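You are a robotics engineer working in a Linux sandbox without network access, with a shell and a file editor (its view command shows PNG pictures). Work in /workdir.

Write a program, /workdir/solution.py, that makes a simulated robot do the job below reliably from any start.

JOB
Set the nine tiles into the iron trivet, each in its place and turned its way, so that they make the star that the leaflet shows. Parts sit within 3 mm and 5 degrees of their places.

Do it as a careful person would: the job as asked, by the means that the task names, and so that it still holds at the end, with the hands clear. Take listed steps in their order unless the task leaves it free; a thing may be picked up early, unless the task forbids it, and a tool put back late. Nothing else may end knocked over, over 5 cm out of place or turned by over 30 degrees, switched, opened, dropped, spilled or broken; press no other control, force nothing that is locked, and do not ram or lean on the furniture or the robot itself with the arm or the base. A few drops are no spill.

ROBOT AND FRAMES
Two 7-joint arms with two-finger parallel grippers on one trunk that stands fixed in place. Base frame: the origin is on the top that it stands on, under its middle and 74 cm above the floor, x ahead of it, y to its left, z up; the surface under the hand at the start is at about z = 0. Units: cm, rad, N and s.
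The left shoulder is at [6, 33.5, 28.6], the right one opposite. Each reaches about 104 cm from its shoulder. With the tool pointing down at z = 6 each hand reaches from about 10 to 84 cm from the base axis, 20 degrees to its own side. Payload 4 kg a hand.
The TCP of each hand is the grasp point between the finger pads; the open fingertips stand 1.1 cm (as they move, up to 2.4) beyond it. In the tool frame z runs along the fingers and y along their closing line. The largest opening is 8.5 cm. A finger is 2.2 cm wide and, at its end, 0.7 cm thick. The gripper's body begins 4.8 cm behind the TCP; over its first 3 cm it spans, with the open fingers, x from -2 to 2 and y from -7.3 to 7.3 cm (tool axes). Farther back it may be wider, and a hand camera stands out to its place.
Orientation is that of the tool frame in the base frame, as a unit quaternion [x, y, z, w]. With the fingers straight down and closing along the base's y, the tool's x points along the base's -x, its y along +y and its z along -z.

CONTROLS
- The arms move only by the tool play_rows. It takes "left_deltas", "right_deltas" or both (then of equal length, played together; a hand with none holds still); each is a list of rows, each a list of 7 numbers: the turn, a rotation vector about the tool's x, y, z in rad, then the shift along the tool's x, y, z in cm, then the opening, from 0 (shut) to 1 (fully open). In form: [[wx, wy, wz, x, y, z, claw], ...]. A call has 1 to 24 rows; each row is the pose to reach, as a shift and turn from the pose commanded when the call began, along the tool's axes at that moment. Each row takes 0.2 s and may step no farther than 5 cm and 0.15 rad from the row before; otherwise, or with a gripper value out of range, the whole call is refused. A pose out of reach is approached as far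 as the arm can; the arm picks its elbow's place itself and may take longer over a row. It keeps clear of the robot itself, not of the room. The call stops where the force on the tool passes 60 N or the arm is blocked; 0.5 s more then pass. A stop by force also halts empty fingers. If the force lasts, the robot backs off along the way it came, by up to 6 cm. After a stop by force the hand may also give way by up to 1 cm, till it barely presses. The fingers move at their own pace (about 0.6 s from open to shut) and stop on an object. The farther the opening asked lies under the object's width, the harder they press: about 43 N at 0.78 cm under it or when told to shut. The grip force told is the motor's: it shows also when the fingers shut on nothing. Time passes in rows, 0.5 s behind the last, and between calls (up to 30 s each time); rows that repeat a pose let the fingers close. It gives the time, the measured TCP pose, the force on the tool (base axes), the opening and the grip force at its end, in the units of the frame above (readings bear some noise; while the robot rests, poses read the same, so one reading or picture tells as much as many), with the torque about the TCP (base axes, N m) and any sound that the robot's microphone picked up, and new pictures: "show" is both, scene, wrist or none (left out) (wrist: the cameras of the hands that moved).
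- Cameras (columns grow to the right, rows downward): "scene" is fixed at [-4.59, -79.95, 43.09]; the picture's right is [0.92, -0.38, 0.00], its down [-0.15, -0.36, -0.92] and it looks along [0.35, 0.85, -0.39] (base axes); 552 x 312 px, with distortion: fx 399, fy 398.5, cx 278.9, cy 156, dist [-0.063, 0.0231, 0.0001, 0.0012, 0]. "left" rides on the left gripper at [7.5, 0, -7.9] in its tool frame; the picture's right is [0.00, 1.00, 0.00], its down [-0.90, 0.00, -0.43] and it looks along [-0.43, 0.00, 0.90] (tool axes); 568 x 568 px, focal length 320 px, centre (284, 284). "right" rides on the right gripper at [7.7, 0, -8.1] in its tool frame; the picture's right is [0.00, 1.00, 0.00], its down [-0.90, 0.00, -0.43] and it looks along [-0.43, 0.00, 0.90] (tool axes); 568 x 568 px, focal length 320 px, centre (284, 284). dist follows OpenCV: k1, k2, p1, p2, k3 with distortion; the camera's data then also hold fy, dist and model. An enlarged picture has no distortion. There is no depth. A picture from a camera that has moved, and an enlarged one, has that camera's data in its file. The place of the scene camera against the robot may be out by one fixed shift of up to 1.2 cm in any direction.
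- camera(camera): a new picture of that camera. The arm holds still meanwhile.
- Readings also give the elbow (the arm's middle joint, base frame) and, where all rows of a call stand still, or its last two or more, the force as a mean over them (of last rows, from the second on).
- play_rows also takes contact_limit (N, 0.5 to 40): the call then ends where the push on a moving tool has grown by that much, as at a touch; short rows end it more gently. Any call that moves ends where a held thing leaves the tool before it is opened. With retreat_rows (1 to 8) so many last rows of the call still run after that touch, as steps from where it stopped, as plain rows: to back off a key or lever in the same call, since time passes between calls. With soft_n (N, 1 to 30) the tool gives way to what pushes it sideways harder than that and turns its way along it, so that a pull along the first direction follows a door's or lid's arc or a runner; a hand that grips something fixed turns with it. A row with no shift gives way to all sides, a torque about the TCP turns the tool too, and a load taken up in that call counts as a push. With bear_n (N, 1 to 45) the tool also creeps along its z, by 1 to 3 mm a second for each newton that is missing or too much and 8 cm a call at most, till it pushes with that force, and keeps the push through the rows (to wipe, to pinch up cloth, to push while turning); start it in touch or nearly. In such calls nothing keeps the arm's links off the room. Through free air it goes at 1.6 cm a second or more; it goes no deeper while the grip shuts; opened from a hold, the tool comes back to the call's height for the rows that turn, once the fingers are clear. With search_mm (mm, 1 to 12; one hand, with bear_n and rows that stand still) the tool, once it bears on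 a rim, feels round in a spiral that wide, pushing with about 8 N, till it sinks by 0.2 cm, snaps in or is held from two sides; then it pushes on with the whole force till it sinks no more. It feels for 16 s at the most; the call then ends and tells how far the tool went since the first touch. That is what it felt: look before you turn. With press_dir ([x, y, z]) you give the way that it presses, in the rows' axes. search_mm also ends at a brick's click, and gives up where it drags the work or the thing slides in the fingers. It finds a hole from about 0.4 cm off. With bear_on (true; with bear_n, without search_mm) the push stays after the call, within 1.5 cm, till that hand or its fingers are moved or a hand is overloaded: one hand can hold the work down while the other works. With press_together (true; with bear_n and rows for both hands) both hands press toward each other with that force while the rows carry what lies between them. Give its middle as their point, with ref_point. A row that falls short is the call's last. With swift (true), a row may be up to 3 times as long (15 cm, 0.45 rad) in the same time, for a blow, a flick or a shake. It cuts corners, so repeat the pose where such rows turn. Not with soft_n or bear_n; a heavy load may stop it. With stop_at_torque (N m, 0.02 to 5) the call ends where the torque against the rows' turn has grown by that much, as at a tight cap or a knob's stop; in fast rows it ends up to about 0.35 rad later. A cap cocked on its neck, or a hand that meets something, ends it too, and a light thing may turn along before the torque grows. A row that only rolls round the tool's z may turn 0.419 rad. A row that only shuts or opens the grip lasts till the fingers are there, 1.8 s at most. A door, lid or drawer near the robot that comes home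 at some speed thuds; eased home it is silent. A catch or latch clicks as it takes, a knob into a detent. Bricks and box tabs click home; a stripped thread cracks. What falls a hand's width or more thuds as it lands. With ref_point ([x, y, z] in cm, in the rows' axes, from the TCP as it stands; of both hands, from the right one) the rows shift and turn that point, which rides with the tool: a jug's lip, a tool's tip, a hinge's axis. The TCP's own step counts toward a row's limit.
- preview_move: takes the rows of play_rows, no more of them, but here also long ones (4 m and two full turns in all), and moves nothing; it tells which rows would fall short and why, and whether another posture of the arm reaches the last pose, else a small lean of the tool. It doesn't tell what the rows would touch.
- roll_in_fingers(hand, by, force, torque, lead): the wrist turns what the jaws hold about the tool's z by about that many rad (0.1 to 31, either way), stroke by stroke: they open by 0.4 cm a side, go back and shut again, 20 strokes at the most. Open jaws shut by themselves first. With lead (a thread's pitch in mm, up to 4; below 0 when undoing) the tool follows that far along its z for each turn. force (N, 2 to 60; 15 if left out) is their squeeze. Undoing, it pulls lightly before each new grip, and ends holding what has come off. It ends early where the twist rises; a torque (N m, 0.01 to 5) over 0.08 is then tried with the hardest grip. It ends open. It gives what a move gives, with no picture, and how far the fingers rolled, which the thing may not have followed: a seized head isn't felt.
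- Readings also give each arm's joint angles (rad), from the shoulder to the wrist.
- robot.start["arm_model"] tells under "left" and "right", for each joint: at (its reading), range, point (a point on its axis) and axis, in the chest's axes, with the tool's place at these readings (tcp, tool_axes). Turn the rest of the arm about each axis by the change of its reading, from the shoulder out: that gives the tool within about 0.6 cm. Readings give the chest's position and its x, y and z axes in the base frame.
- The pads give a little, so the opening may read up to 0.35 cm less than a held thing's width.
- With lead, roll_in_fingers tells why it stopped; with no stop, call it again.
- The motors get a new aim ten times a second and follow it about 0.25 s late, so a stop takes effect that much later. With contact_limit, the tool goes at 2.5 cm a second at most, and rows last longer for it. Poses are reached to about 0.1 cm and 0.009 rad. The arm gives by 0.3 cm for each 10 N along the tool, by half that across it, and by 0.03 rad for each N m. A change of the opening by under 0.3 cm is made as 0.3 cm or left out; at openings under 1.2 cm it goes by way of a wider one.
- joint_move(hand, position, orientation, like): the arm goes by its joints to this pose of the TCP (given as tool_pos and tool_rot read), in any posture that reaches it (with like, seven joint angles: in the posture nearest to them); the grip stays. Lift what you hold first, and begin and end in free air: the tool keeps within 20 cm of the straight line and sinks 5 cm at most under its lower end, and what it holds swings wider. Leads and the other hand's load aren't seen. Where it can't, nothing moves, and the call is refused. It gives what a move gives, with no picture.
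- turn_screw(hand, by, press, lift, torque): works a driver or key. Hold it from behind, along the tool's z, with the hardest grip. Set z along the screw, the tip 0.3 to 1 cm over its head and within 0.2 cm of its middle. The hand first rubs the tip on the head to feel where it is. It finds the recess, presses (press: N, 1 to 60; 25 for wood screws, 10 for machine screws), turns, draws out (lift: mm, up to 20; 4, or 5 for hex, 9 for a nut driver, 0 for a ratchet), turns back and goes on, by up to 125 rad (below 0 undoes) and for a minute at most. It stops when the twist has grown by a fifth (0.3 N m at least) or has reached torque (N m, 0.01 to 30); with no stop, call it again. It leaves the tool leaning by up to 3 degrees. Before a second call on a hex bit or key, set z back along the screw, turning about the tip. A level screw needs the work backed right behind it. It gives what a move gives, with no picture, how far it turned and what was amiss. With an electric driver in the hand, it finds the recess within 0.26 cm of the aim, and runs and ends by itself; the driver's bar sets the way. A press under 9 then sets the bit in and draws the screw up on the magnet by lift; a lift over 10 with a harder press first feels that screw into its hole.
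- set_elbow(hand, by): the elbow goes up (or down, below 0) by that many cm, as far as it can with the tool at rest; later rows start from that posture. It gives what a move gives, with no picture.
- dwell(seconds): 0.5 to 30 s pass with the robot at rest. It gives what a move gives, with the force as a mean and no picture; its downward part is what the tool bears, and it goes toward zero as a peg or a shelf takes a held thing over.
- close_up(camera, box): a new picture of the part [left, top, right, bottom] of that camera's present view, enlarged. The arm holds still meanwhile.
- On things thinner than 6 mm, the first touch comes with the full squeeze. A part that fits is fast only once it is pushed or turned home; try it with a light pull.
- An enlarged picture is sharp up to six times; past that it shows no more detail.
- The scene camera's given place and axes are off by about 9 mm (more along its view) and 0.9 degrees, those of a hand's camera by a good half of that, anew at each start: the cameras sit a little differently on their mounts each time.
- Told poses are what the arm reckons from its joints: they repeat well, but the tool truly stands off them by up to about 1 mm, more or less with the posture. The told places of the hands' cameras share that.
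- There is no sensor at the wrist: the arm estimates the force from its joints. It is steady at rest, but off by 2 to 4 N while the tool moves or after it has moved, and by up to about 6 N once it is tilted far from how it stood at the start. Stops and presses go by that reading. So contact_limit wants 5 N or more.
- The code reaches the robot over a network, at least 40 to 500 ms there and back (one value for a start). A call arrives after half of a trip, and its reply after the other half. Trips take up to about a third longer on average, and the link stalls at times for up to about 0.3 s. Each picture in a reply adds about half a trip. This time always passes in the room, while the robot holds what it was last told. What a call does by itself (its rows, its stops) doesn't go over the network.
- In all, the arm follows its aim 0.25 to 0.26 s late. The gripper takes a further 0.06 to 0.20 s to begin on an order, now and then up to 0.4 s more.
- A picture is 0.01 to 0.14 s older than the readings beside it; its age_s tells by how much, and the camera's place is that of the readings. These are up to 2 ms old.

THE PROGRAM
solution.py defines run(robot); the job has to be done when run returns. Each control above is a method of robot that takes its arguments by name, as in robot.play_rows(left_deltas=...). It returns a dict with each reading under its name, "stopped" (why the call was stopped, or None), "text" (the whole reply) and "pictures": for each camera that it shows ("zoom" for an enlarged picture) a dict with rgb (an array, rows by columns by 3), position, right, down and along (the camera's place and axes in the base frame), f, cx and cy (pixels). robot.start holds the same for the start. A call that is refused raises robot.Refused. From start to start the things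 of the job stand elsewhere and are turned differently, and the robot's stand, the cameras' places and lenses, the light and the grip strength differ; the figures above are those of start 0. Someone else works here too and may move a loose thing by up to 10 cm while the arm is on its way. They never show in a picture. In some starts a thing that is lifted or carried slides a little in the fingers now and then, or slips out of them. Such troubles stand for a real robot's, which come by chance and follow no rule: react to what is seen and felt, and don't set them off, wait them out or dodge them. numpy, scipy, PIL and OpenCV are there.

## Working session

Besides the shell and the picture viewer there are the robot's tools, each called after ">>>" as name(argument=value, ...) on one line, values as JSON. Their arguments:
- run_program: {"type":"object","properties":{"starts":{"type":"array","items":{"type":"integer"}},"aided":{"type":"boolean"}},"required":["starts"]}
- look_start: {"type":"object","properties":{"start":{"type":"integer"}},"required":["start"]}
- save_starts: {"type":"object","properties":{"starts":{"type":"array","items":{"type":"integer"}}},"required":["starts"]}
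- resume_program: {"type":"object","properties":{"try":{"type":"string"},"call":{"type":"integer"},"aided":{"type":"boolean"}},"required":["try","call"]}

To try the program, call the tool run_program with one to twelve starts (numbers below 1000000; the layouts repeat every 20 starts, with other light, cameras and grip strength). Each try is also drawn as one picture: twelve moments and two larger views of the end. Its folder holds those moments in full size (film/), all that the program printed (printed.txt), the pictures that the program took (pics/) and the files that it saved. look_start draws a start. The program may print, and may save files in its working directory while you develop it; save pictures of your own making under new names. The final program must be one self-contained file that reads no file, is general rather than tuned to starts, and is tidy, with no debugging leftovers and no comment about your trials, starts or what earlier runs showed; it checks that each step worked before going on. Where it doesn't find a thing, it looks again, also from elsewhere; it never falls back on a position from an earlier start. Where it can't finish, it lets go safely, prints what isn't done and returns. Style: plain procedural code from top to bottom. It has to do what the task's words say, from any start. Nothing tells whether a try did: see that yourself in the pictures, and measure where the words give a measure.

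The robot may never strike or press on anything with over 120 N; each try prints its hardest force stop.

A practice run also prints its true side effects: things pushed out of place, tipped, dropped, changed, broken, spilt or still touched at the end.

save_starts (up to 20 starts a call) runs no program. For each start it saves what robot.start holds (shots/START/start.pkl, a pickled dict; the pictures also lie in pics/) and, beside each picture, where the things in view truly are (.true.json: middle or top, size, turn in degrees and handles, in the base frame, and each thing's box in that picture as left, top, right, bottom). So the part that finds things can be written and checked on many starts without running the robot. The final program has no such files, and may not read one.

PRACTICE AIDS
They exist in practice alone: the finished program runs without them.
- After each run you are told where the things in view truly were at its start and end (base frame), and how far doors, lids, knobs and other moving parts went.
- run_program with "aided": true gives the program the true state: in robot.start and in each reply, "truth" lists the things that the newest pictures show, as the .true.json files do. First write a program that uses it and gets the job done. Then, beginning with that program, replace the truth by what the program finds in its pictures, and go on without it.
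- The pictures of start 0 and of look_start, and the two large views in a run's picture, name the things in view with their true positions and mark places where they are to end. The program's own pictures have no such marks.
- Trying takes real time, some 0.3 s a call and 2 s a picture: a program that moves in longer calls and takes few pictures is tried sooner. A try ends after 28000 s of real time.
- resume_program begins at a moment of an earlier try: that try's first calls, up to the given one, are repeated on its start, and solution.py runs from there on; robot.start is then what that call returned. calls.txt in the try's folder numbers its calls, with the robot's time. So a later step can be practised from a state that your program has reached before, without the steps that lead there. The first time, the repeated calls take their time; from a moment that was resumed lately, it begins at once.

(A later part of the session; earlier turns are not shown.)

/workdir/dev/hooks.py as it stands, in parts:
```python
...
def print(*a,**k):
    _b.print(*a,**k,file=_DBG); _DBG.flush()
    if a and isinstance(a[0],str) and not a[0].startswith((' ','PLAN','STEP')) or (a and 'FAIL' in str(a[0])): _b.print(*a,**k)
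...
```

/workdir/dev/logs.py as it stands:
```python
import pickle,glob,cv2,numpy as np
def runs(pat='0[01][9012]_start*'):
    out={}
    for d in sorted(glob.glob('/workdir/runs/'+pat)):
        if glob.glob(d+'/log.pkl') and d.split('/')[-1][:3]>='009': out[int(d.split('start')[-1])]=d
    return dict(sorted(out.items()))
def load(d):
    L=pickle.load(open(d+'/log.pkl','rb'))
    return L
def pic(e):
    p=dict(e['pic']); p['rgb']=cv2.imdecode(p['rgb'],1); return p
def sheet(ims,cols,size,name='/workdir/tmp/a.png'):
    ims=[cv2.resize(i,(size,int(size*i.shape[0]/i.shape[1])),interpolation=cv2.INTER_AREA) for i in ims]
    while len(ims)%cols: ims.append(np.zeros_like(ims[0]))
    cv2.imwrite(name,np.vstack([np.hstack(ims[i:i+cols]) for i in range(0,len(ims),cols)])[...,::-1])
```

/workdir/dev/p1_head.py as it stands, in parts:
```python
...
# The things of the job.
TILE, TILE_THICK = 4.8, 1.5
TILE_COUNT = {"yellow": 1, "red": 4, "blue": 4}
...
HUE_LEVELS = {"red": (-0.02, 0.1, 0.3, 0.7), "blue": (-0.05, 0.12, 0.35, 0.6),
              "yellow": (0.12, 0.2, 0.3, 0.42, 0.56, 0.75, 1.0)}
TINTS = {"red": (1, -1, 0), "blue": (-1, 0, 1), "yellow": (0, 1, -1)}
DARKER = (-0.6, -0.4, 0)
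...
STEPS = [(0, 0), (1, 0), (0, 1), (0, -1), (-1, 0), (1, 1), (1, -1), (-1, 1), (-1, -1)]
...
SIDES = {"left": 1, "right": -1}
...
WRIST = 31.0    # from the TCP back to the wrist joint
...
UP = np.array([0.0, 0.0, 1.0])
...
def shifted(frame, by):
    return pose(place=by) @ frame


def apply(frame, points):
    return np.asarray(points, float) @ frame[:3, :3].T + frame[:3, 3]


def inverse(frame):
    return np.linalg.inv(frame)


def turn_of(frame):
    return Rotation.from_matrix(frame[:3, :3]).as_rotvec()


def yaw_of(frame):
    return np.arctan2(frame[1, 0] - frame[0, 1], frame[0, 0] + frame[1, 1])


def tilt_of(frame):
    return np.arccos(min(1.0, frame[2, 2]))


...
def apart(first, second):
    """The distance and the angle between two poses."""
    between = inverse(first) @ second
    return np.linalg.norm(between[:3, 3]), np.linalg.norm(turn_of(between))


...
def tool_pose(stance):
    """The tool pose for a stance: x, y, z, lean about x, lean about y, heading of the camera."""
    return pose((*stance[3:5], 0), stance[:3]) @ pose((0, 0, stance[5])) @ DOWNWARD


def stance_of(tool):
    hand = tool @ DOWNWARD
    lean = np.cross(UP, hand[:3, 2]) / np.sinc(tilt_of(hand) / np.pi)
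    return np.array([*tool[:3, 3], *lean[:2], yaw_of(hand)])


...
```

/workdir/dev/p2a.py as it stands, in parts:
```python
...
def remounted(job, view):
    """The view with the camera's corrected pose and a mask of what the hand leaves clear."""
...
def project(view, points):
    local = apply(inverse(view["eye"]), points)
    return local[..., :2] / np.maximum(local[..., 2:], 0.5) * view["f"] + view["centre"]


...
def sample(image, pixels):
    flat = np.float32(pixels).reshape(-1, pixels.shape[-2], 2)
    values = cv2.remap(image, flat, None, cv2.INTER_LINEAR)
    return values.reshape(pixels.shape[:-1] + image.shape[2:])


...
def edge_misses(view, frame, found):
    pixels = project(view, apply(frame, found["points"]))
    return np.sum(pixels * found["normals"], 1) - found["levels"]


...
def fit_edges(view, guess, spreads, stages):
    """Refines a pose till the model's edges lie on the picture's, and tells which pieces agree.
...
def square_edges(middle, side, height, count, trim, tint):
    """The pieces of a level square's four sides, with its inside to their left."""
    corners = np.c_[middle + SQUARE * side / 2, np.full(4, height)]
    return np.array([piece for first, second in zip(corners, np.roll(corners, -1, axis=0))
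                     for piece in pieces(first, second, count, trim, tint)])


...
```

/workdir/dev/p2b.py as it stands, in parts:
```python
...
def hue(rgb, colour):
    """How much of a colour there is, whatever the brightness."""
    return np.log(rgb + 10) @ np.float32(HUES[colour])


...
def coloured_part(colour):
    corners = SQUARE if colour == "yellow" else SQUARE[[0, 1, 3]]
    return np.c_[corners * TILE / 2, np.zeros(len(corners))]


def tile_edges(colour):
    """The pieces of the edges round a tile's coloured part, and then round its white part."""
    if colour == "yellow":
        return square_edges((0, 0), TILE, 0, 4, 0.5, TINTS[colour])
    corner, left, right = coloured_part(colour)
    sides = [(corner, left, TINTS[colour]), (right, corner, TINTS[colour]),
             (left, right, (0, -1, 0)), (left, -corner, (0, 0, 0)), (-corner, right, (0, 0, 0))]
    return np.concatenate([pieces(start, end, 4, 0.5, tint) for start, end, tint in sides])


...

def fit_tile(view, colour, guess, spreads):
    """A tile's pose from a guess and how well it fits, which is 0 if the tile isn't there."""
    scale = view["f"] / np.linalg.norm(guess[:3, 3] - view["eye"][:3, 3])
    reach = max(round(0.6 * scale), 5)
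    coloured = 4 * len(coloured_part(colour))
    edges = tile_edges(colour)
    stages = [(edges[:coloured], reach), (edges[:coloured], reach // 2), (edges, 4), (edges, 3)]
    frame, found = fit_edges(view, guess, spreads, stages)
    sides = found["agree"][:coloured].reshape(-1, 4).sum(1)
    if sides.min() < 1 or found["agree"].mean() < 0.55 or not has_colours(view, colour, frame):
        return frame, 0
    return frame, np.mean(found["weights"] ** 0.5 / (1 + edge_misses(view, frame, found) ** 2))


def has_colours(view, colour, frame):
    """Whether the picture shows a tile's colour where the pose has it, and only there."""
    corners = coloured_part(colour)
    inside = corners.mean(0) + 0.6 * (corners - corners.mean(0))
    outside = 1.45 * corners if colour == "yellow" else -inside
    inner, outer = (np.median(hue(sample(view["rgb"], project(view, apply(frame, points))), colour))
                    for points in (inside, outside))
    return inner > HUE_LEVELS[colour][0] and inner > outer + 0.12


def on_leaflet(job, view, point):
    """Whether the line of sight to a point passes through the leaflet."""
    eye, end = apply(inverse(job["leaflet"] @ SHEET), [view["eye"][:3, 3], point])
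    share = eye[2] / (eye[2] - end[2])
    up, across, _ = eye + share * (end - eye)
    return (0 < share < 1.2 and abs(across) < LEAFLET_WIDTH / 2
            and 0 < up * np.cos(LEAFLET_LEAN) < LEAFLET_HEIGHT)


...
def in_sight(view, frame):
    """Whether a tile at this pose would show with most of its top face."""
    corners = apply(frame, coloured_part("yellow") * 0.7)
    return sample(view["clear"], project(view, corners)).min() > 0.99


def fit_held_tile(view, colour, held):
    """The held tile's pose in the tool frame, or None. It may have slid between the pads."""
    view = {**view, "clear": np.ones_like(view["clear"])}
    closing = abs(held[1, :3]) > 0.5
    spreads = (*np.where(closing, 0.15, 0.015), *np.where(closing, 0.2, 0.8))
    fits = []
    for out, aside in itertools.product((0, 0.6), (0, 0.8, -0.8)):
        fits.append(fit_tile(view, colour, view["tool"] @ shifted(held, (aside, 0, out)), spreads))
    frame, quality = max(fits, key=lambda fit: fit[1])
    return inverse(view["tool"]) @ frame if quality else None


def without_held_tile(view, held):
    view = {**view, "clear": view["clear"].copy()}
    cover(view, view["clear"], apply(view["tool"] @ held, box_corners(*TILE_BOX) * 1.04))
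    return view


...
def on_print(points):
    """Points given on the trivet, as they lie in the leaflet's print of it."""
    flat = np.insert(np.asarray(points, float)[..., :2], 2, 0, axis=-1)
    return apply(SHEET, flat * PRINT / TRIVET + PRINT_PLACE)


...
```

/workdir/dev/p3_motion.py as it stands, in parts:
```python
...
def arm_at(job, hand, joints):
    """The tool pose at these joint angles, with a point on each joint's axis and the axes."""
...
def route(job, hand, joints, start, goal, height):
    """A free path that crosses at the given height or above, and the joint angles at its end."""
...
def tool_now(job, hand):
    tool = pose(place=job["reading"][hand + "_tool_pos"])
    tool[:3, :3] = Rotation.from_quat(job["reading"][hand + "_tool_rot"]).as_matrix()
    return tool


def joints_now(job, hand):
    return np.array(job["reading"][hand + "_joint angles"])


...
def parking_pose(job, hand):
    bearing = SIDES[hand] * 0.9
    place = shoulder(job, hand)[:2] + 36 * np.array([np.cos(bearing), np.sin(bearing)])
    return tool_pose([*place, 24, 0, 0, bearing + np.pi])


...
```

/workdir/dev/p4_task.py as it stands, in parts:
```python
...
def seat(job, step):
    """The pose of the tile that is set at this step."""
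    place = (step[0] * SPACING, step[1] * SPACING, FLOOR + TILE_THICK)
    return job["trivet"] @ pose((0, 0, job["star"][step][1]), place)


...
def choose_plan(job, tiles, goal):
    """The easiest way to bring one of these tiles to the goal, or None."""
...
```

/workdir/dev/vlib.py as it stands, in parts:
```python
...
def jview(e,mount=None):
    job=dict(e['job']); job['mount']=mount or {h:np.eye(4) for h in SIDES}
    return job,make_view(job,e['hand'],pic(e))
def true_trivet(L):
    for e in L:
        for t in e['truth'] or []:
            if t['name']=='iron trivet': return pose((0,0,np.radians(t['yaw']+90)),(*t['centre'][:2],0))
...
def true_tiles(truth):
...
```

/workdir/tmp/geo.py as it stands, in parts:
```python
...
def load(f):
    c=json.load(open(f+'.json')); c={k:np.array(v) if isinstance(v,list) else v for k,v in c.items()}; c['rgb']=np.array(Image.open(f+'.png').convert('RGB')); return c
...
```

```bash
cd /workdir/dev; python - <<'EOF'
s=open('p2b.py').read()
old=s[s.index('def fit_tile'):s.index('def on_leaflet')]
new='''def fit_tile(view, colour, guess, spreads):
    """A tile's pose from a guess and how well it fits, which is 0 if the tile isn't there."""
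    scale = view["f"] / np.linalg.norm(guess[:3, 3] - view["eye"][:3, 3])
    reach = max(round(0.6 * scale), 5)
    edges = tile_edges(colour)
    coloured = edges[:4 * len(coloured_part(colour))]
    best = (guess, 0)
    for first in ([(coloured, reach), (coloured, reach // 2)], [(edges, max(reach // 2, 4))]):
        frame, found = fit_edges(view, guess, spreads, first + [(edges, 4), (edges, 3)])
        sides = found["agree"][:len(coloured)].reshape(-1, 4).sum(1)
        quality = np.mean(found["weights"] ** 0.5 / (1 + edge_misses(view, frame, found) ** 2))
        if (quality > max(best[1], 0.5) and sides.min() > 0 and found["agree"].mean() > 0.55
                and has_colours(view, colour, frame)):
            best = (frame, quality)
    return best


def has_colours(view, colour, frame):
    """Whether the picture shows a tile's colour where the pose has it, and only there."""
    corners = coloured_part(colour)
    inside = corners.mean(0) + 0.6 * (corners - corners.mean(0))
    outside = 1.45 * corners if colour == "yellow" else -inside
    inner, outer = (sample(view["rgb"], project(view, apply(frame, points)))
                    for points in (inside, outside))
    strength = np.median(hue(inner, colour))
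    return (strength > max(HUE_LEVELS[colour][0], np.median(hue(outer, colour)) + 0.12)
            and (colour != "red" or np.median(hue(inner, "blue")) < 0))


'''
s=s.replace(old,new); open('p2b.py','w').write(s)
s=open('p1_head.py').read()
s=s.replace('TINTS = {"red": (1, -1, 0),','TINTS = {"red": (0.7, -1.4, 0.7),'); open('p1_head.py','w').write(s)
EOF
python t_held.py > /tmp/a1 &  python t_tile.py known > /tmp/a2; wait; tail -n 40 /tmp/a1 /tmp/a2
```

```text
==> /tmp/a1 <==
held off 0 7 yellow [0.61 0.07 0.28 0.33 2.64]
held off 5 12 yellow [-0.32 -0.11  0.35 -0.42  1.81]
held off 10 22 red [-0.35  0.02  0.21  0.43  0.39]
trivet off 10 25 [ 0.02  0.22  0.02 -0.26]
held off 10 28 blue [-0.44  0.    0.22  0.55  1.84]
trivet off 10 28 [-0.21 -0.05  0.03 -0.25]
held off 10 29 blue [-0.35 -0.01  0.2   0.44  1.4 ]
held off 12 36 red [-0.35 -0.03  0.47  0.76  1.98]
held off 14 23 blue [-0.28 -0.04  0.15 -0.4   1.23]
189 184
held y 20 mean [-0.04  0.    0.11  0.1   0.82] sd [0.17 0.05 0.08 0.23 0.67] max [0.61 0.12 0.35 0.52 2.64]
held r 88 mean [-0.09  0.01  0.09  0.04  0.57] sd [0.08 0.06 0.07 0.32 0.48] max [0.35 0.18 0.47 0.76 1.98]
held b 81 mean [-0.11  0.02  0.1   0.02  0.78] sd [0.08 0.06 0.05 0.31 0.5 ] max [0.44 0.16 0.24 0.81 2.16]
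seat y 20 mean [ 0.02 -0.01 -0.04  0.   -0.    0.14  1.07] sd [0.05 0.04 0.05 0.   0.   0.21 0.02] max [0.12 0.08 0.16 0.01 0.01 0.59 1.09]
seat r 80 mean [-0.   -0.   -0.02  0.    0.    0.17  1.05] sd [0.06 0.06 0.04 0.   0.   0.28 0.03] max [0.17 0.18 0.13 0.02 0.01 0.79 1.09]
seat b 77 mean [-0.02 -0.02 -0.06 -0.    0.    0.08  1.05] sd [0.07 0.06 0.06 0.   0.01 0.32 0.04] max [0.2  0.18 0.22 0.02 0.02 1.02 1.09]
trivet 189 mean [ 0.01  0.01 -0.    0.09] sd [0.06 0.05 0.04 0.26] max [0.21 0.22 0.1  0.84]
rel 189 mean [-0.11  0.01  0.1  -0.06] sd [0.08 0.05 0.07 0.37] max [0.62 0.2  0.49 1.24]

==> /tmp/a2 <==
off 4 6 yellow [ 0.04 -0.1  -0.11 -0.08  4.09] 0
off 11 6 yellow [ 0.06 -0.14 -0.1   0.61  5.72] 0
FP 12 31 red [ 25.53 -64.95   2.3 ] 0.6778816739876448
time per view 0.16951531171798706 missed {'far': 20, 'mid': 8, 'close': 1}
close y 22 mean [-0.   -0.04 -0.07  0.05  0.45] sd [0.05 0.05 0.03 0.32 1.43] max [0.14 0.18 0.11 0.68 5.72]
close r 84 mean [-0.02 -0.03 -0.08  0.1   0.01] sd [0.06 0.06 0.05 0.35 0.18] max [0.17 0.27 0.25 1.01 1.04]
close b 77 mean [-0.01 -0.02 -0.07  0.03  0.08] sd [0.06 0.07 0.05 0.44 0.51] max [0.2  0.25 0.19 1.01 2.88]
far y 14 mean [ 0.01 -0.05 -0.08  0.16  0.  ] sd [0.1  0.08 0.16 0.33 0.  ] max [0.15 0.19 0.34 0.98 0.  ]
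far r 80 mean [ 0.05  0.   -0.14 -0.02 -0.37] sd [0.1  0.09 0.13 0.38 1.67] max [ 0.38  0.23  0.49  1.3  14.  ]
far b 91 mean [ 0.06 -0.01 -0.1  -0.01 -0.35] sd [0.09 0.08 0.15 0.4  1.87] max [ 0.37  0.26  0.55  1.24 13.  ]
mid y 20 mean [ 0.07 -0.15 -0.12 -0.12  0.44] sd [0.11 0.11 0.14 0.29 1.73] max [0.4  0.31 0.39 0.63 7.92]
mid r 112 mean [ 0.02  0.   -0.09 -0.04 -0.1 ] sd [0.1  0.17 0.1  0.42 0.63] max [0.34 0.48 0.52 1.42 3.24]
mid b 141 mean [ 0.03  0.01 -0.06  0.03 -0.03] sd [0.1  0.15 0.12 0.38 0.52] max [0.35 0.7  0.57 1.17 4.11]
[0.58 0.66 0.71 0.82 0.88 1.03]
```

```bash
cd /workdir/dev; python - <<'EOF'
s=open('p2b.py').read()
s=s.replace("return np.c_[corners * TILE / 2, np.zeros(len(corners))]","return np.c_[corners * FACE / 2, np.zeros(len(corners))]")
s=s.replace("square_edges((0, 0), TILE, 0, 4, 0.5, TINTS[colour])","square_edges((0, 0), FACE, 0, 4, 0.5, TINTS[colour])")
old=s[s.index('def fit_held_tile'):s.index('def without_held_tile')]
new='''def fit_held_tile(view, colour, held):
    """The held tile's pose in the tool frame, or None. It may have slid between the pads."""
    view = {**view, "clear": np.ones_like(view["clear"])}
    closing = abs(held[1, :3]) > 0.5
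    slides = [(0, 0, 0.1)] + list(itertools.product((0, 0.8, -0.8), (0, 0.6), [1]))
    fits = []
    for aside, out, loose in slides:
        spreads = (*np.where(closing, 0.15 * loose, 0.015), *np.where(closing, 0.2, 0.8 * loose))
        guess = view["tool"] @ shifted(held, (aside, 0, out))
        frame, quality = fit_tile(view, colour, guess, spreads)
        frame = inverse(view["tool"]) @ frame
        fits.append((quality * (1 - 0.05 * loose - 0.1 * apart(frame, held)[0]), frame))
    quality, frame = max(fits, key=lambda fit: fit[0])
    return frame if quality > 0 else None


'''
s=s.replace(old,new); open('p2b.py','w').write(s)
s=open('p1_head.py').read()
s=s.replace('TILE, TILE_THICK = 4.8, 1.5','TILE, TILE_THICK, FACE = 4.8, 1.5, 4.76'); open('p1_head.py','w').write(s)
EOF
python t_held.py > /tmp/a1 &  python t_tile.py known > /tmp/a2; wait; tail -n 40 /tmp/a1 /tmp/a2
```

```text
==> /tmp/a1 <==
held off 10 22 red [-0.28  0.02  0.13  0.43  0.37]
trivet off 10 25 [ 0.02  0.22  0.02 -0.25]
trivet off 10 28 [-0.21 -0.05  0.03 -0.25]
held off 10 29 blue [-0.28 -0.    0.11  0.44  1.41]
189 184
held y 20 mean [ 0.02  0.01 -0.01  0.08  0.43] sd [0.04 0.04 0.04 0.21 0.46] max [0.09 0.11 0.09 0.5  1.3 ]
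held r 88 mean [-0.01  0.02 -0.01  0.04  0.41] sd [0.06 0.06 0.05 0.3  0.39] max [0.28 0.18 0.14 0.71 1.24]
held b 81 mean [-0.01  0.02 -0.01  0.03  0.5 ] sd [0.07 0.06 0.06 0.32 0.39] max [0.28 0.17 0.21 0.88 1.41]
seat y 20 mean [ 0.01  0.02  0.07  0.   -0.    0.14  1.07] sd [0.06 0.06 0.05 0.   0.   0.21 0.02] max [0.12 0.12 0.17 0.01 0.01 0.59 1.09]
seat r 80 mean [ 0.   -0.02  0.09  0.    0.    0.17  1.05] sd [0.07 0.07 0.04 0.   0.   0.28 0.03] max [0.2  0.19 0.2  0.02 0.01 0.8  1.09]
seat b 77 mean [-0.01 -0.02  0.05 -0.    0.    0.08  1.05] sd [0.06 0.06 0.06 0.   0.01 0.32 0.04] max [0.17 0.18 0.17 0.02 0.02 0.99 1.09]
trivet 189 mean [ 0.01  0.01 -0.    0.09] sd [0.06 0.05 0.04 0.26] max [0.21 0.22 0.1  0.84]
rel 189 mean [-0.02  0.01 -0.01 -0.05] sd [0.06 0.05 0.06 0.36] max [0.19 0.15 0.17 1.22]

==> /tmp/a2 <==
off 4 6 yellow [ 0.04 -0.04 -0.01 -0.08  3.99] 0
off 11 6 yellow [ 0.06 -0.07  0.    0.63  5.68] 0
FP 12 31 red [ 24.99 -65.26   2.23] 0.6210760094936443
FP 13 9 red [ 35.89 -28.51   2.35] 0.5804468688333321
time per view 0.1739964209496975 missed {'far': 20, 'mid': 9, 'close': 1}
close y 22 mean [ 0.   -0.    0.03  0.05  0.45] sd [0.06 0.05 0.03 0.32 1.41] max [0.14 0.12 0.11 0.68 5.68]
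close r 84 mean [ 0.01 -0.01  0.03  0.1   0.01] sd [0.05 0.06 0.06 0.36 0.18] max [0.13 0.24 0.16 1.01 1.03]
close b 77 mean [ 0.02 -0.01  0.04  0.03  0.07] sd [0.05 0.05 0.05 0.45 0.55] max [0.17 0.19 0.12 1.02 2.88]
far y 14 mean [ 0.   -0.02  0.05  0.19  0.  ] sd [0.09 0.06 0.13 0.35 0.  ] max [0.14 0.11 0.31 0.96 0.  ]
far r 80 mean [ 0.05 -0.01  0.04 -0.02 -0.58] sd [0.1  0.07 0.12 0.38 2.32] max [ 0.4   0.23  0.34  1.33 15.  ]
far b 91 mean [ 0.05  0.    0.08 -0.01 -0.41] sd [0.09 0.08 0.14 0.4  1.85] max [ 0.38  0.25  0.53  1.35 13.  ]
mid y 19 mean [-0.   -0.02  0.03 -0.13  0.03] sd [0.08 0.08 0.07 0.28 0.1 ] max [0.17 0.2  0.16 0.65 0.44]
mid r 112 mean [ 0.01 -0.02  0.05 -0.04 -0.09] sd [0.08 0.1  0.1  0.42 0.56] max [0.37 0.3  0.39 1.42 2.91]
mid b 141 mean [ 0.02  0.02  0.08  0.03 -0.03] sd [0.08 0.14 0.11 0.39 0.47] max [0.34 0.84 0.66 1.18 3.98]
[0.56 0.68 0.72 0.82 0.88 1.03]
```

```bash
cd /workdir/dev; cat > t_elb.py <<'EOF'
from vlib import *
for s,d in runs().items():
    L=load(d); o={'left':[], 'right':[]}
    for e in L:
        r=e['job']['reading']; h=e['hand']; job=dict(reading=r); tool=tool_now(job,h); sh=np.array([6,33.5*SIDES[h],28.6])
        w=apply(tool,(0,0,-WRIST))-sh; n=np.cross(UP,w); n/=np.linalg.norm(n)
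        if e['tag'][0] in('put_in','find_layout','look_at'): o[h].append(int((np.array(r[h+'_elbow'])-sh)@n))
    print(s,o)
print([ (round(a,2),round(b,2)) for a,b in pickle.load(open('/workdir/shots/0/start.pkl','rb'))['arm_model']['right']['range']])
EOF
python t_elb.py; cat ../runs/012_start16/dbg.txt | tail -30
```

```text
0 {'left': [3, 8, 2, -4, 1], 'right': [-12, -15, -24, -18, -11, -24, -18, -25, -20, -26]}
1 {'left': [4, 9, 3, -3, -5], 'right': [-5, -10, -21, -13, -6, -13, -27, -6, -7, 0]}
2 {'left': [3, 9, 2, -4, 7], 'right': [-12, -15, -25, -26, -25, -25, -20, -26, -19, -5]}
3 {'left': [15, 18, 8, -4, 15], 'right': [-6, -11, -21, -21, -14, -13, -14, -21, -14, -14]}
4 {'left': [3, 9, 2, -3, -13], 'right': [-7, -12, -23, -23, -17, -16, -3, -13, -7, -6]}
5 {'left': [13, 16, 7, 6, 2, -3, -3], 'right': [-4, -9, -19, -12, -11, -10, -2, -9, -17, -23, -16, -25]}
6 {'left': [9, 14, 5, -13], 'right': [-10, -14, -6, -18, -23, -23, -18, -23, -10, -3, -1]}
7 {'left': [7, 13, 5, 9, 4], 'right': [-5, -11, -21, -14, -14, -14, -6, -12, 0, -22]}
8 {'left': [4, 11, 3], 'right': [-13, -14, -6, -4, -12, -12, -6, -17, -10, -18, -17, -29]}
9 {'left': [4, 9, 3, 8, -2], 'right': [-8, -13, -23, -17, -17, -17, -2, -9, -9, -24]}
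10 {'left': [1, 3, -2, 0], 'right': [0, 1, 6, 10, 3, 6, 6, 5, -6, -5, 0, -6, 0, 0]}
11 {'left': [3, 9, 2, -6, 3], 'right': [-9, -14, -24, -18, -18, -17, -29, -16, -9, -9]}
12 {'left': [3, 9, 2, 2, 6, 4, 7, -9, 1, 5, 3, 17, 17], 'right': [-10, -14, -24, -18, -18, -23, -26, -23, -22, -5, -19, -11]}
13 {'left': [5, 10, 3, 7, 8], 'right': [-8, -13, -23, -16, -12, -17, -9, -8, -23, -9, -16]}
14 {'left': [17, 19, 9], 'right': [-4, -9, -20, -12, -13, -12, -21, -23, -20, -5, -13, -5]}
15 {'left': [9, 14, 5, 5, 1, 6, 6, 13, 17, 13, -1, -1], 'right': [-10, -14, -24, -18, 11, 8]}
16 {'left': [4, 10, 3, 3], 'right': [-14, 13, 7, 8, 16, 16, 27, 11, 19, 25]}
17 {'left': [5, 11, 4, 3, -10], 'right': [-10, -15, -22, -23, -23, -12, -4, -24, -10, -3]}
18 {'left': [5, 11, 4, 2], 'right': [-11, -14, -24, -18, -18, -23, -9, -17, -17, -28]}
19 {'left': [3, 8, 2, 6], 'right': [-15, 14, 7, 14, 14, 14, 7, 7, 15, 15]}
[(-3.05, 3.05), (-2.2, 2.2), (-3.05, 3.05), (0.03, 2.53), (-3.05, 3.05), (-2.04, 2.04), (-3.05, 3.05)]
  view 24 right ['close_in', 'set_tile'] t 162.7
  play pick_up right guarded [21.96 20.38  3.51] err [-0.04 -0.02 -0.09] F [1.4, 0.4, -0.4] w 6.64 elb 51.89 q7 0.764 t 164.9  
  view 25 right ['line_up', 'put_in'] t 174.5
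   held: off [ 0.04 -0.03 -0.04] tilt 0
  play put_in right guarded [33.05 -6.53  3.91] err [-0.02  0.03  0.06] F [0.2, -0.8, -0.3] w 4.8 elb 49.2 q7 -1.185 t 176.9  
  view 26 right ['put_in', 'set_tile'] t 179.0
   seat (1, -1) [0.11 0.  ] 0
STEP (-1, 1)
PLAN blue [33.5  26.5   2.35] tilt 0 left side 0 lean 0 6.6 cost 0.8 cpu 0.1
  TRAVELFAIL right park [33.06 -6.55  7.78  0.   -0.    1.57] [ 28.08 -61.65  24.     0.     0.     2.24] [-1.6  -0.97 -1.77  2.03 -1.08  1.16 -1.25]
  view 27 left ['close_in', 'set_tile'] t 182.6
  play pick_up left guarded [33.51 26.49  3.62] err [ 0.01 -0.01  0.02] F [-1.8, 0.5, -0.9] w 6.64 elb 64.99 q7 -0.29 t 184.8  
  view 28 left ['line_up', 'put_in'] t 192.2
   held: off [-0.05 -0.02  0.11] tilt 0
  play put_in left guarded [19.91  6.52  3.95] err [ 0.03 -0.03  0.07] F [-1.1, -0.2, 2.6] w 4.8 elb 64.89 q7 0.223 t 194.5  
  view 29 left ['put_in', 'set_tile'] t 196.8
   seat (-1, 1) [0.11 0.  ] 0
STEP (-1, -1)
PLAN none
Not finished, because no blue tile can be gripped. 1 tiles aren't set.
  PLAYFAIL travel left  [19.92  6.53 10.54] err [ -8.44 -55.21 -13.46] F [-1.2, 2.0, -0.2] w 5.43 elb 64.0 q7 -0.353 t 199.7  r_width: 5.43
right_grasp_force: 0.1
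right_joint angles: [-1.599, -0.972, -1.772, 2.03, -1.082, 1.159, -1.25]
right_elbow: [5.69, 2.1, 51.78]
left joints allow a turn about the tool's z of: [0.524, 0.0]
chest position: [0.0, 0.0, 28.58]
chest axes: [[1.0, 0.0, 0.0], [0.0, 1.0, 0.0], [0.0, 0.0, 1.0]]
  TRAVELFAIL left park [19.92  6.53 10.54  0.   -0.    1.57] [28.36 61.74 24.    0.    0.   -2.24] [ 0.31  0.58 -1.07  2.24  0.78  0.76 -0.35]
  TRAVELFAIL right park [33.06 -6.55  7.78  0.   -0.    1.57] [ 28.08 -61.65  24.     0.     0.     2.24] [-1.6  -0.97 -1.77  2.03 -1.08  1.16 -1.25]
cpu 2.864152958
```

```bash
cd /workdir/dev; cat > t_elb.py <<'EOF'
from vlib import *
R=runs()
for s in (16,19,18,15,10,0):
    L=load(R[s]); print(s)
    st=pickle.load(open(f'/workdir/shots/{s}/start.pkl','rb')); print('  start',st['right_tool_pos'],st['right_joint angles'])
    for i,e in enumerate(L[:8]+L[-3:]):
        r=e['job']['reading']; h='right'; job=dict(reading=r)
        print('  ',i,e['hand'],e['tag'][0],stance_of(tool_now(job,h)),np.array(r[h+'_joint angles']),r[h+'_elbow'])
print(np.array(st['arm_model']['right']['point']))
EOF
python t_elb.py; tail -12 ../runs/012_start18/dbg.txt | cut -c1-250;  tail -12 ../runs/012_start19/dbg.txt | cut -c1-250
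```

```text
16
  start [47.91, -25.68, 31.29] [-0.595, 0.602, -1.332, 1.475, 0.585, 1.515, 2.416]
   0 left find_layout [ 47.91 -25.71  35.99   0.     0.    -0.  ] [-0.58  0.57 -1.35  1.35  0.55  1.64  2.46] [23.91, -45.89, 64.39]
   1 right find_layout [ 37.  -16.   36.   -0.    0.1   0. ] [-0.43  0.45 -1.38  1.49  0.36  1.63  2.21] [21.71, -41.5, 66.71]
   2 left look_at [ 28.09 -61.66  24.     0.     0.     2.24] [-1.39  0.26 -0.59  1.84  0.16  1.09 -0.15] [7.2, -43.19, 69.4]
   3 left look_at [ 28.09 -61.65  24.     0.     0.     2.24] [-1.39  0.26 -0.59  1.84  0.16  1.09 -0.15] [7.2, -43.19, 69.4]
   4 right look_at [25.85 -1.47 16.97 -0.01  0.   -1.96] [-1.49 -0.48 -2.18  1.93 -0.47  0.98  0.72] [3.01, -13.4, 65.69]
   5 right look_at [28.13  0.04 16.96  0.    0.    0.  ] [-1.85 -0.41 -2.64  1.87 -0.25  0.92  2.47] [9.01, -16.1, 67.01]
   6 right close_in [ 34.78 -21.89   6.97  -0.     0.    -0.53] [-1.93 -1.26 -1.41  2.25 -1.23  1.5  -2.62] [19.01, 5.11, 40.81]
   7 right line_up [26.48 -0.02  5.63  0.   -0.   -0.01] [-1.84 -0.62 -2.65  2.03 -0.5   0.61  2.67] [10.9, -8.61, 62.59]
   8 left close_in [33.07 -6.59  7.81 -0.   -0.    1.57] [-1.6  -0.97 -1.77  2.03 -1.08  1.16 -1.25] [5.69, 2.1, 51.78]
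   9 left line_up [33.07 -6.57  7.81 -0.   -0.    1.57] [-1.6  -0.97 -1.77  2.03 -1.08  1.16 -1.25] [5.69, 2.1, 51.78]
   10 left put_in [33.07 -6.57  7.81 -0.   -0.    1.57] [-1.6  -0.97 -1.77  2.03 -1.08  1.16 -1.25] [5.69, 2.1, 51.78]
19
  start [45.23, -30.15, 33.15] [-0.805, 0.586, -1.489, 1.525, 0.585, 1.562, 2.468]
   0 left find_layout [ 45.21 -30.14  35.99  -0.    -0.    -0.  ] [-0.8   0.56 -1.5   1.45  0.56  1.64  2.49] [20.5, -49.5, 64.52]
   1 right find_layout [ 36.96 -16.03  36.05   0.     0.1    0.  ] [-0.45  0.48 -1.44  1.49  0.39  1.64  2.18] [22.49, -42.19, 66.2]
   2 left look_at [ 27.97 -61.52  23.97  -0.     0.     2.25] [-1.45  0.26 -0.66  1.85  0.18  1.09 -0.18] [6.59, -43.59, 69.28]
   3 left look_at [ 27.97 -61.52  23.97  -0.     0.     2.25] [-1.45  0.26 -0.66  1.85  0.18  1.09 -0.18] [6.59, -43.59, 69.28]
   4 right look_at [25.86 -1.51 16.96 -0.   -0.   -1.96] [-1.46 -0.5  -2.12  1.94 -0.51  0.99  0.75] [2.09, -12.71, 65.3]
   5 right look_at [28.08 -0.04 16.96  0.    0.    0.  ] [-1.83 -0.41 -2.62  1.87 -0.26  0.93  2.48] [8.8, -15.9, 67.01]
   6 right close_in [ 28.95 -20.47   7.     0.     0.    -1.52] [-2.13 -0.48 -2.36  2.4  -0.74  0.5   2.01] [15.19, -15.41, 65.68]
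   7 right line_up [26.52  0.04  5.57  0.    0.   -1.57] [-1.66 -0.7  -2.38  2.02 -0.75  0.72  1.33] [6.9, -5.49, 60.5]
   8 left close_in [33.13 -6.71  7.74  0.    0.   -1.57] [-1.83 -0.67 -2.28  2.04 -0.73  0.78  1.58] [11.3, -7.09, 61.29]
   9 left line_up [33.13 -6.7   7.74  0.    0.   -1.57] [-1.83 -0.67 -2.28  2.04 -0.73  0.78  1.58] [11.3, -7.01, 61.3]
   10 left put_in [33.13 -6.7   7.75  0.    0.   -1.57] [-1.83 -0.67 -2.28  2.04 -0.73  0.78  1.58] [11.3, -7.1, 61.3]
18
  start [49.43, -22.61, 27.01] [-0.426, 0.586, -1.1, 1.51, 0.529, 1.37, 2.428]
   0 left find_layout [ 49.45 -22.63  36.03  -0.    -0.    -0.  ] [-0.4   0.53 -1.13  1.28  0.47  1.61  2.5 ] [24.59, -41.9, 65.28]
   1 right find_layout [ 37.02 -15.99  35.99  -0.     0.1    0.  ] [-0.38  0.37 -1.21  1.49  0.27  1.59  2.33] [19.2, -39.39, 67.99]
   2 left look_at [ 28.18 -61.69  24.02   0.     0.     2.24] [-1.2   0.23 -0.35  1.85  0.09  1.08 -0.08] [8.8, -41.81, 69.61]
   3 left look_at [ 28.18 -61.68  24.02   0.     0.     2.24] [-1.2   0.23 -0.35  1.85  0.09  1.08 -0.08] [8.8, -41.81, 69.61]
   4 right look_at [25.87 -1.44 16.92 -0.    0.   -1.96] [ 0.29  0.54 -1.02  1.93  0.55  0.99 -0.39] [26.48, -27.7, 65.0]
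   5 right look_at [28.13 -0.   16.98  0.    0.    0.  ] [ 0.16  0.9  -1.47  1.85  0.93  1.31  1.25] [38.3, -28.89, 55.29]
   6 right close_in [ 29.   -20.43   7.05  -0.     0.    -1.52] [-0.26  0.66 -1.06  2.39  1.02  0.68  0.02] [30.2, -40.48, 62.2]
   7 right line_up [26.53  0.05  5.68  0.   -0.   -1.57] [ 0.4   0.81 -0.93  2.01  0.93  0.81 -0.32] [34.11, -21.9, 57.89]
   8 left close_in [ 28.12 -61.64  23.98   0.    -0.     2.24] [-1.64  0.33 -0.93  1.84  0.29  1.12 -0.3 ] [4.31, -46.21, 68.5]
   9 left line_up [ 28.12 -61.63  23.98   0.    -0.     2.24] [-1.64  0.33 -0.93  1.84  0.29  1.12 -0.3 ] [4.31, -46.21, 68.5]
   10 left put_in [ 28.13 -61.62  23.97   0.    -0.     2.24] [-1.64  0.33 -0.93  1.84  0.29  1.12 -0.3 ] [4.31, -46.21, 68.5]
15
  start [47.96, -25.61, 24.47] [-0.517, 0.562, -1.087, 1.63, 0.517, 1.269, 2.477]
   0 left find_layout [ 47.95 -25.64  35.98   0.     0.     0.  ] [-0.52  0.47 -1.14  1.35  0.43  1.58  2.57] [21.81, -43.0, 66.3]
   1 right find_layout [ 37.   -16.01  35.95  -0.     0.1   -0.  ] [-0.38  0.35 -1.19  1.49  0.26  1.59  2.33] [18.71, -39.11, 68.2]
   2 left look_at [ 28.14 -61.63  24.06  -0.    -0.     2.25] [-1.19  0.22 -0.34  1.85  0.08  1.08 -0.07] [8.73, -41.49, 69.71]
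   3 left look_at [ 28.15 -61.62  24.05  -0.    -0.     2.25] [-1.19  0.22 -0.34  1.85  0.08  1.08 -0.07] [8.73, -41.49, 69.71]
   4 right look_at [27.94 -0.57 17.01 -0.    0.   -1.96] [ 0.28  0.58 -1.02  1.87  0.57  1.02 -0.36] [28.02, -27.49, 64.1]
   5 right look_at [30.23  0.86 16.99  0.01 -0.    0.  ] [ 0.16  0.93 -1.46  1.8   0.95  1.34  1.29] [38.99, -28.71, 54.4]
   6 right close_in [ 28.96 -20.37   7.04  -0.     0.    -1.52] [-0.27  0.67 -1.07  2.39  1.03  0.68  0.  ] [30.42, -40.59, 62.09]
   7 right put_in [28.63  0.89  9.65  0.   -0.   -1.56] [ 0.33  0.79 -1.02  1.92  0.85  0.94 -0.19] [34.1, -24.2, 58.72]
   8 right close_in [ 23.24 -38.28   6.46  -0.19   0.24  -2.48] [-2.5  -0.61 -2.17  2.47 -0.49  0.54  1.4 ] [24.71, -17.2, 62.79]
   9 right line_up [21.47 -5.79  5.92  0.01 -0.3   0.01] [-1.49 -0.53 -2.62  2.39  0.1   0.17  1.86] [2.6, -11.81, 64.8]
   10 right put_in [21.48 -5.79  8.22  0.   -0.3   0.02] [-1.45 -0.46 -2.57  2.36  0.13  0.27  1.85] [1.9, -14.48, 66.19]
10
  start [45.07, -43.15, 26.19] [0.536, 0.41, 1.122, 1.716, -0.386, 1.262, -2.466]
   0 left find_layout [ 45.05 -43.17  36.    -0.     0.     0.  ] [ 0.56  0.33  1.16  1.47 -0.3   1.54 -2.55] [18.6, -26.2, 68.19]
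   1 right find_layout [ 37.02 -16.02  36.03   0.     0.1   -0.  ] [ 0.53  0.16  0.09  1.52 -0.06  1.55  2.7 ] [12.12, -30.11, 70.1]
   2 left look_at [ 28.63 -61.64  24.04  -0.     0.     2.24] [-0.19  0.27  0.9   1.87 -0.23  1.11  0.26] [17.19, -35.9, 69.1]
   3 left look_at [ 28.64 -61.63  24.04  -0.     0.     2.24] [-0.19  0.27  0.9   1.87 -0.23  1.11  0.26] [17.19, -35.9, 69.1]
   4 right look_at [ 35.55 -18.98  16.98   0.     0.    -2.75] [ 0.65  0.24  0.26  2.1  -0.09  0.82  0.05] [14.29, -27.31, 69.39]
   5 right look_at [ 37.05 -16.8   17.03   0.    -0.     1.57] [ 1.01  0.31  0.67  2.04 -0.26  0.86 -1.76] [13.69, -22.01, 68.5]
   6 right look_at [ 57.63 -34.51  23.99  -0.    -0.     1.17] [ 0.41  0.62  0.8   1.36 -0.44  1.33 -1.58] [29.1, -23.61, 62.5]
   7 right look_at [ 57.43 -34.68  24.01  -0.     0.    -3.14] [ 0.16  0.55  0.32  1.35 -0.17  1.27  0.17] [27.9, -30.08, 64.4]
   8 right close_in [ 57.6  -22.8    6.89  -0.     0.     0.93] [ 0.65  0.9   0.82  1.55 -0.73  1.02 -1.84] [32.69, -13.48, 54.59]
   9 right line_up [ 37.11 -27.79   5.61  -0.    -0.01  -2.36] [ 0.18  0.49  0.03  2.27 -0.03  0.38  0.65] [25.49, -29.92, 65.71]
   10 right put_in [ 37.22 -27.69   7.71   0.     0.    -2.35] [ 0.18  0.43  0.02  2.25 -0.02  0.46  0.65] [23.39, -30.3, 66.8]
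0
  start [48.99, -23.6, 32.36] [-0.475, 0.555, -1.182, 1.4, 0.51, 1.517, 2.463]
   0 left find_layout [ 48.98 -23.61  35.97   0.     0.    -0.  ] [-0.46  0.53 -1.19  1.3   0.49  1.62  2.49] [24.29, -43.1, 65.11]
   1 right find_layout [ 36.99 -15.99  35.96   0.     0.1   -0.  ] [-0.41  0.39 -1.26  1.49  0.29  1.59  2.29] [19.67, -40.01, 67.8]
   2 left look_at [ 28.16 -61.66  23.99   0.     0.     2.24] [-1.24  0.23 -0.39  1.85  0.1   1.08 -0.09] [8.5, -41.98, 69.61]
   3 left look_at [ 28.17 -61.65  23.99   0.     0.     2.24] [-1.24  0.23 -0.39  1.85  0.1   1.08 -0.09] [8.5, -42.11, 69.59]
   4 right look_at [25.9  -1.46 16.9   0.    0.   -1.96] [ 0.27  0.55 -1.06  1.93  0.58  0.99 -0.41] [27.09, -28.11, 64.71]
   5 right look_at [28.21 -0.01 16.98  0.   -0.   -0.01] [ 0.16  0.92 -1.5   1.85  0.95  1.34  1.22] [38.9, -28.93, 54.49]
   6 right close_in [ 29.04 -20.45   7.01  -0.     0.    -1.52] [-0.28  0.69 -1.11  2.39  1.06  0.72 -0.02] [31.0, -41.2, 61.41]
   7 right line_up [26.48  0.01  5.68  0.   -0.   -1.57] [ 0.38  0.84 -0.98  2.01  0.97  0.85 -0.35] [35.1, -22.29, 57.11]
   8 left close_in [ 28.28 -61.7   23.98   0.     0.     2.25] [-1.71  0.39 -1.06  1.83  0.37  1.15 -0.38] [3.09, -48.2, 67.71]
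   9 left line_up [ 28.26 -61.71  23.98   0.     0.     2.25] [-1.71  0.39 -1.06  1.83  0.37  1.15 -0.38] [3.1, -48.1, 67.7]
   10 left put_in [ 28.27 -61.7   23.98   0.     0.     2.25] [-1.71  0.39 -1.06  1.83  0.37  1.15 -0.38] [3.11, -48.19, 67.7]
[[  6.   -33.   -12.83]
 [  5.75 -33.48   0.  ]
 [ 15.33 -39.11  17.88]
 [ 24.85 -43.73  36.08]
 [ 40.75 -30.25  35.28]
 [ 48.99 -23.62  34.72]
 [ 48.99 -23.6   17.98]]
PLAN blue [29.5  31.5   2.35] tilt 0 left side 0 lean -0.1 6.6 cost 1.2 cpu 0.1
  view 27 left ['close_in', 'set_tile'] t 197.3
  play pick_up left guarded [29.73 31.48  3.72] err [0.03 0.04 0.02] F [0.3, -0.2, 1.8] w 6.64 elb 65.3 q7 0.37 t 200.2  
  view 28 left ['line_up', 'put_in'] t 206.9
   held: off [-0.06 -0.03  0.06] tilt 0
  play put_in left guarded [19.97  6.31  4.04] err [ 0.1  -0.01  0.09] F [0.9, 0.4, 5.1] w 4.8 elb 64.21 q7 0.227 t 209.8  
  view 29 left ['put_in', 'set_tile'] t 212.4
   seat (-1, 1) [0.15 0.  ] 0
STEP (-1, -1)
PLAN none
Not finished, because no blue tile can be gripped. 1 tiles aren't set.
cpu 2.722751209
  view 27 left ['close_in', 'set_tile'] t 185.8
  play pick_up left guarded [34.34 33.69  3.61] err [ 0.04 -0.01  0.01] F [-1.8, 1.4, -0.4] w 6.65 elb 64.99 q7 0.845 t 189.0  
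  view 28 left ['line_up', 'put_in'] t 199.2
   held: off [0.01 0.08 0.02] tilt 0
  play put_in left guarded [19.92  6.54  3.91] err [0.01 0.02 0.06] F [-0.8, 0.8, 3.2] w 4.79 elb 64.59 q7 1.583 t 202.4  
  view 29 left ['put_in', 'set_tile'] t 204.9
   seat (-1, 1) [0.11 0.  ] 0
STEP (-1, -1)
PLAN none
Not finished, because no blue tile can be gripped. 1 tiles aren't set.
  TRAVELFAIL right park [33.13 -6.67  7.74  0.   -0.   -1.57] [ 27.98 -61.58  24.     0.     0.     2.24] [-1.83 -0.67 -2.28  2.04 -0.73  0.78  1.58]
cpu 2.784544954
```

```bash
cd /workdir/dev; cat > t_plan.py <<'EOF'
from vlib import *
R=runs()
def elbow_top(job,h,q):
    q=np.array(q); goal=arm_at(job,h,q)[0]
    for _ in range(200):
        tool,points,axes=arm_at(job,h,q); J=np.vstack([np.cross(axes,tool[:3,3]-points).T/100,axes.T])
        n=np.linalg.svd(J)[2][-1]; dz=(arm_at(job,h,q+n*1e-3)[1][3,2]-points[3,2])/1e-3
        err=np.r_[(goal[:3,3]-tool[:3,3])/100,turn_of(goal@inverse(tool))]
        q=q+n*np.clip(dz*.05,-.05,.05)+np.linalg.pinv(J)@err
    return q
if __name__=='__main__':
  for s in (16,19,18,0):
    L=load(R[s]); st=pickle.load(open(f'/workdir/shots/{s}/start.pkl','rb'))
    job=dict(L[3]['job']); job['arms']=st['arm_model']; h='right'; job['aim']=dict(job['aim']); job['aim']['left']=L[4]['job']['aim']['left']
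    for q in (joints_now(job,h),elbow_top(job,h,joints_now(job,h))):
        p,end=route(job,h,q,job['aim'][h],L[4]['job']['aim'][h],17); print(s,q,'->',end,'real',L[4]['job']['reading']['right_joint angles'])
    job=dict(L[-1]['job']); job['arms']=st['arm_model']; job['done']=STEPS[:8]; print([(t['colour'],t['pose'][:3,3],np.degrees([tilt_of(t['pose']),yaw_of(t['pose'])])) for t in job['tiles']])
    if job['tiles']:
        job['reading']=dict(job['reading']); job['aim']=dict(job['aim']); job['aim']['right']=L[3]['job']['aim']['right']
        job['reading']['right_joint angles']=elbow_top(job,h,L[3]['job']['reading']['right_joint angles'])
        for lp in (job['aim']['left'],parking_pose(job,'left')):
            job['aim']['left']=lp
            p=choose_plan(job,job['tiles'],seat(job,STEPS[8])); print(p and (p['hand'],p['side'],p['lean'],p['cost']))
EOF
python t_plan.py
```

```text
16 [-1.39  0.26 -0.59  1.84  0.16  1.09 -0.15] -> [-1.62 -0.41 -2.38  1.94 -0.35  0.93  0.6 ] real [-1.494, -0.476, -2.178, 1.932, -0.466, 0.981, 0.717]
16 [-0.85  0.2   0.08  1.86 -0.02  1.08  0.04] -> [ 0.38  0.47 -0.86  1.93  0.44  0.94 -0.27] real [-1.494, -0.476, -2.178, 1.932, -0.466, 0.981, 0.717]
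[('blue', array([ 20.8 , -42.1 ,   1.55]), array([   0., -122.]))]
('left', 2, 0.3, np.float64(4.401783723426582))
None
19 [-1.45  0.26 -0.66  1.85  0.18  1.09 -0.18] -> [-1.49 -0.47 -2.18  1.94 -0.47  0.98  0.72] real [-1.456, -0.497, -2.115, 1.936, -0.506, 0.993, 0.752]
19 [-0.85  0.2   0.08  1.87 -0.02  1.08  0.04] -> [ 0.38  0.47 -0.86  1.94  0.44  0.94 -0.27] real [-1.456, -0.497, -2.115, 1.936, -0.506, 0.993, 0.752]
[('blue', array([ 25.7 , -35.56,   2.13]), array([12., 71.]))]
('left', 0, 0.3, np.float64(6.148988966830533))
('right', 1, -0.1, np.float64(1.1665642135292893))
18 [-1.2   0.23 -0.35  1.85  0.09  1.08 -0.08] -> [ 0.26  0.57 -1.09  1.93  0.6   1.01 -0.44] real [0.295, 0.539, -1.016, 1.929, 0.548, 0.988, -0.387]
18 [-0.85  0.2   0.08  1.86 -0.02  1.08  0.04] -> [ 0.38  0.47 -0.85  1.93  0.44  0.94 -0.27] real [0.295, 0.539, -1.016, 1.929, 0.548, 0.988, -0.387]
[('blue', array([ 22.5 , -35.93,   2.04]), array([10., 35.]))]
None
('right', 1, -0.3, np.float64(2.4544086547067634))
0 [-1.24  0.23 -0.39  1.85  0.1   1.08 -0.09] -> [ 0.25  0.58 -1.11  1.93  0.61  1.02 -0.45] real [0.269, 0.553, -1.058, 1.934, 0.576, 0.993, -0.414]
0 [-0.85  0.2   0.08  1.86 -0.02  1.08  0.04] -> [ 0.38  0.47 -0.86  1.93  0.43  0.93 -0.27] real [0.269, 0.553, -1.058, 1.934, 0.576, 0.993, -0.414]
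[]
```

```bash
cd /workdir/dev; cat > t_over.py <<'EOF'
from vlib import *
R=runs(); D=[]
for s,d in R.items():
    L=load(d); tiles=[t for e in L[:2] for t in true_tiles(e['truth'])]
    D.append((L[-1]['job']['leaflet'],true_trivet(L),tiles,jview(L[0]),jview(L[1])))
    print(s,L[-1]['job']['leaflet'][:2,3],apply(L[-1]['job']['leaflet'],on_print((0,0))),true_trivet(L)[:2,3],np.degrees(yaw_of(true_trivet(L))).round(),(inverse(true_trivet(L))@L[-1]['job']['leaflet'])[:2,3])
for x,y,z,lean in ((37,16,36,.1),(36,16,42,.035),(40,15,42,.1),(40,15,42,.05),(42,15,42,.1),(42,15,44,.15),(40,15,46,.1)):
    out=[]
    for lf,T,tiles,*vs in D:
        row=[]; seen=np.zeros(len(tiles),bool)
        for job,v in vs:
            tool=tool_pose([x,y*SIDES[v['hand']],z,0,lean,0]); w=remounted(job,{**v,'told':tool@inverse(v['tool'])@v['told'],'tool':tool})
            g=np.array([(a,b) for a in np.linspace(-11,11,7) for b in np.linspace(-11,11,7)])
            row.append(sample(w['clear'],project(w,apply(lf,on_print(g)))).mean())
            row.append(sample(w['clear'],project(w,apply(T,np.c_[g,np.ones(len(g))]))).mean())
            seen|=[in_sight(w,t['pose']) for t in tiles]
        out.append(row+[seen.mean()])
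    out=np.array(out); print((x,y,z,lean),'full print L,R',(out[:,0]>.99).sum(),(out[:,2]>.99).sum(),'any',((out[:,0]>.99)|(out[:,2]>.99)).sum(),'trivet min',out[:,[1,3]].min(0),'tiles',out[:,4].mean())
EOF
python t_over.py
```

```text
0 [44.35  0.  ] [ 47.5  -15.1    6.26] [26.5  0. ] 0.0 [17.85  0.  ]
1 [43.95 -2.17] [ 47.37 -17.21   6.26] [26.5  0. ] 0.0 [17.45 -2.17]
2 [44.35  0.  ] [ 47.5  -15.1    6.26] [26.5  0. ] 0.0 [17.85  0.  ]
3 [44.55 -0.53] [ 47.44 -15.68   6.26] [29.   1.4] -2.0 [15.61 -1.39]
4 [42.95  8.17] [45.84 -6.98  6.26] [26.5  0. ] 0.0 [16.45  8.17]
5 [44.45 -0.23] [ 47.34 -15.38   6.26] [27.9  1.6] 0.0 [16.55 -1.83]
6 [43.85  0.7 ] [ 47.   -14.4    6.26] [29.5  1.7] 4.0 [14.25 -2.  ]
7 [44.35  0.  ] [ 47.5  -15.1    6.26] [26.5  0. ] 0.0 [17.85  0.  ]
8 [49.35 -5.  ] [ 52.5  -20.1    6.26] [31.5 -5. ] 0.0 [17.85  0.  ]
9 [44.15  1.  ] [ 47.3  -14.1    6.26] [26.5  0. ] 0.0 [17.65  1.  ]
10 [48.98 -7.52] [ 61.88 -15.97   6.26] [ 37.1 -18.4] 45.0 [16.09 -0.71]
11 [44.75 -0.47] [ 48.17 -15.51   6.26] [26.5  0. ] 0.0 [18.25 -0.47]
12 [44.35  0.  ] [ 47.5  -15.1    6.26] [26.5  0. ] 0.0 [17.85  0.  ]
13 [44.36 -1.44] [ 48.03 -16.42   6.26] [26.5  0. ] 0.0 [17.86 -1.44]
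14 [44.25  0.33] [ 47.67 -14.71   6.26] [26.5  0. ] 0.0 [17.75  0.33]
15 [44.35  0.  ] [ 47.5  -15.1    6.26] [28.6  0.9] 1.0 [15.73 -1.17]
16 [44.36  1.46] [ 48.03 -13.52   6.26] [26.5  0. ] 0.0 [17.86  1.46]
17 [49.35  5.  ] [ 52.5  -10.1    6.26] [31.5  5. ] 0.0 [17.85  0.  ]
18 [40.8  10.01] [42.36 -5.34  6.26] [26.5  0. ] 0.0 [14.3  10.01]
19 [42.19 11.46] [46.64 -3.31  6.26] [26.5  0. ] 0.0 [15.69 11.46]
(37, 16, 36, 0.1) full print L,R 4 17 any 19 trivet min [0.67 1.  ] tiles 0.9777777777777779
(36, 16, 42, 0.035) full print L,R 19 20 any 20 trivet min [0.84 1.  ] tiles 0.9888888888888889
(40, 15, 42, 0.1) full print L,R 19 20 any 20 trivet min [0.88 1.  ] tiles 0.9888888888888889
(40, 15, 42, 0.05) full print L,R 20 20 any 20 trivet min [0.82 0.86] tiles 0.9888888888888889
(42, 15, 42, 0.1) full print L,R 19 20 any 20 trivet min [0.86 1.  ] tiles 0.9888888888888889
(42, 15, 44, 0.15) full print L,R 19 20 any 20 trivet min [0.92 1.  ] tiles 0.9888888888888889
(40, 15, 46, 0.1) full print L,R 20 20 any 20 trivet min [0.96 1.  ] tiles 0.9888888888888889
```

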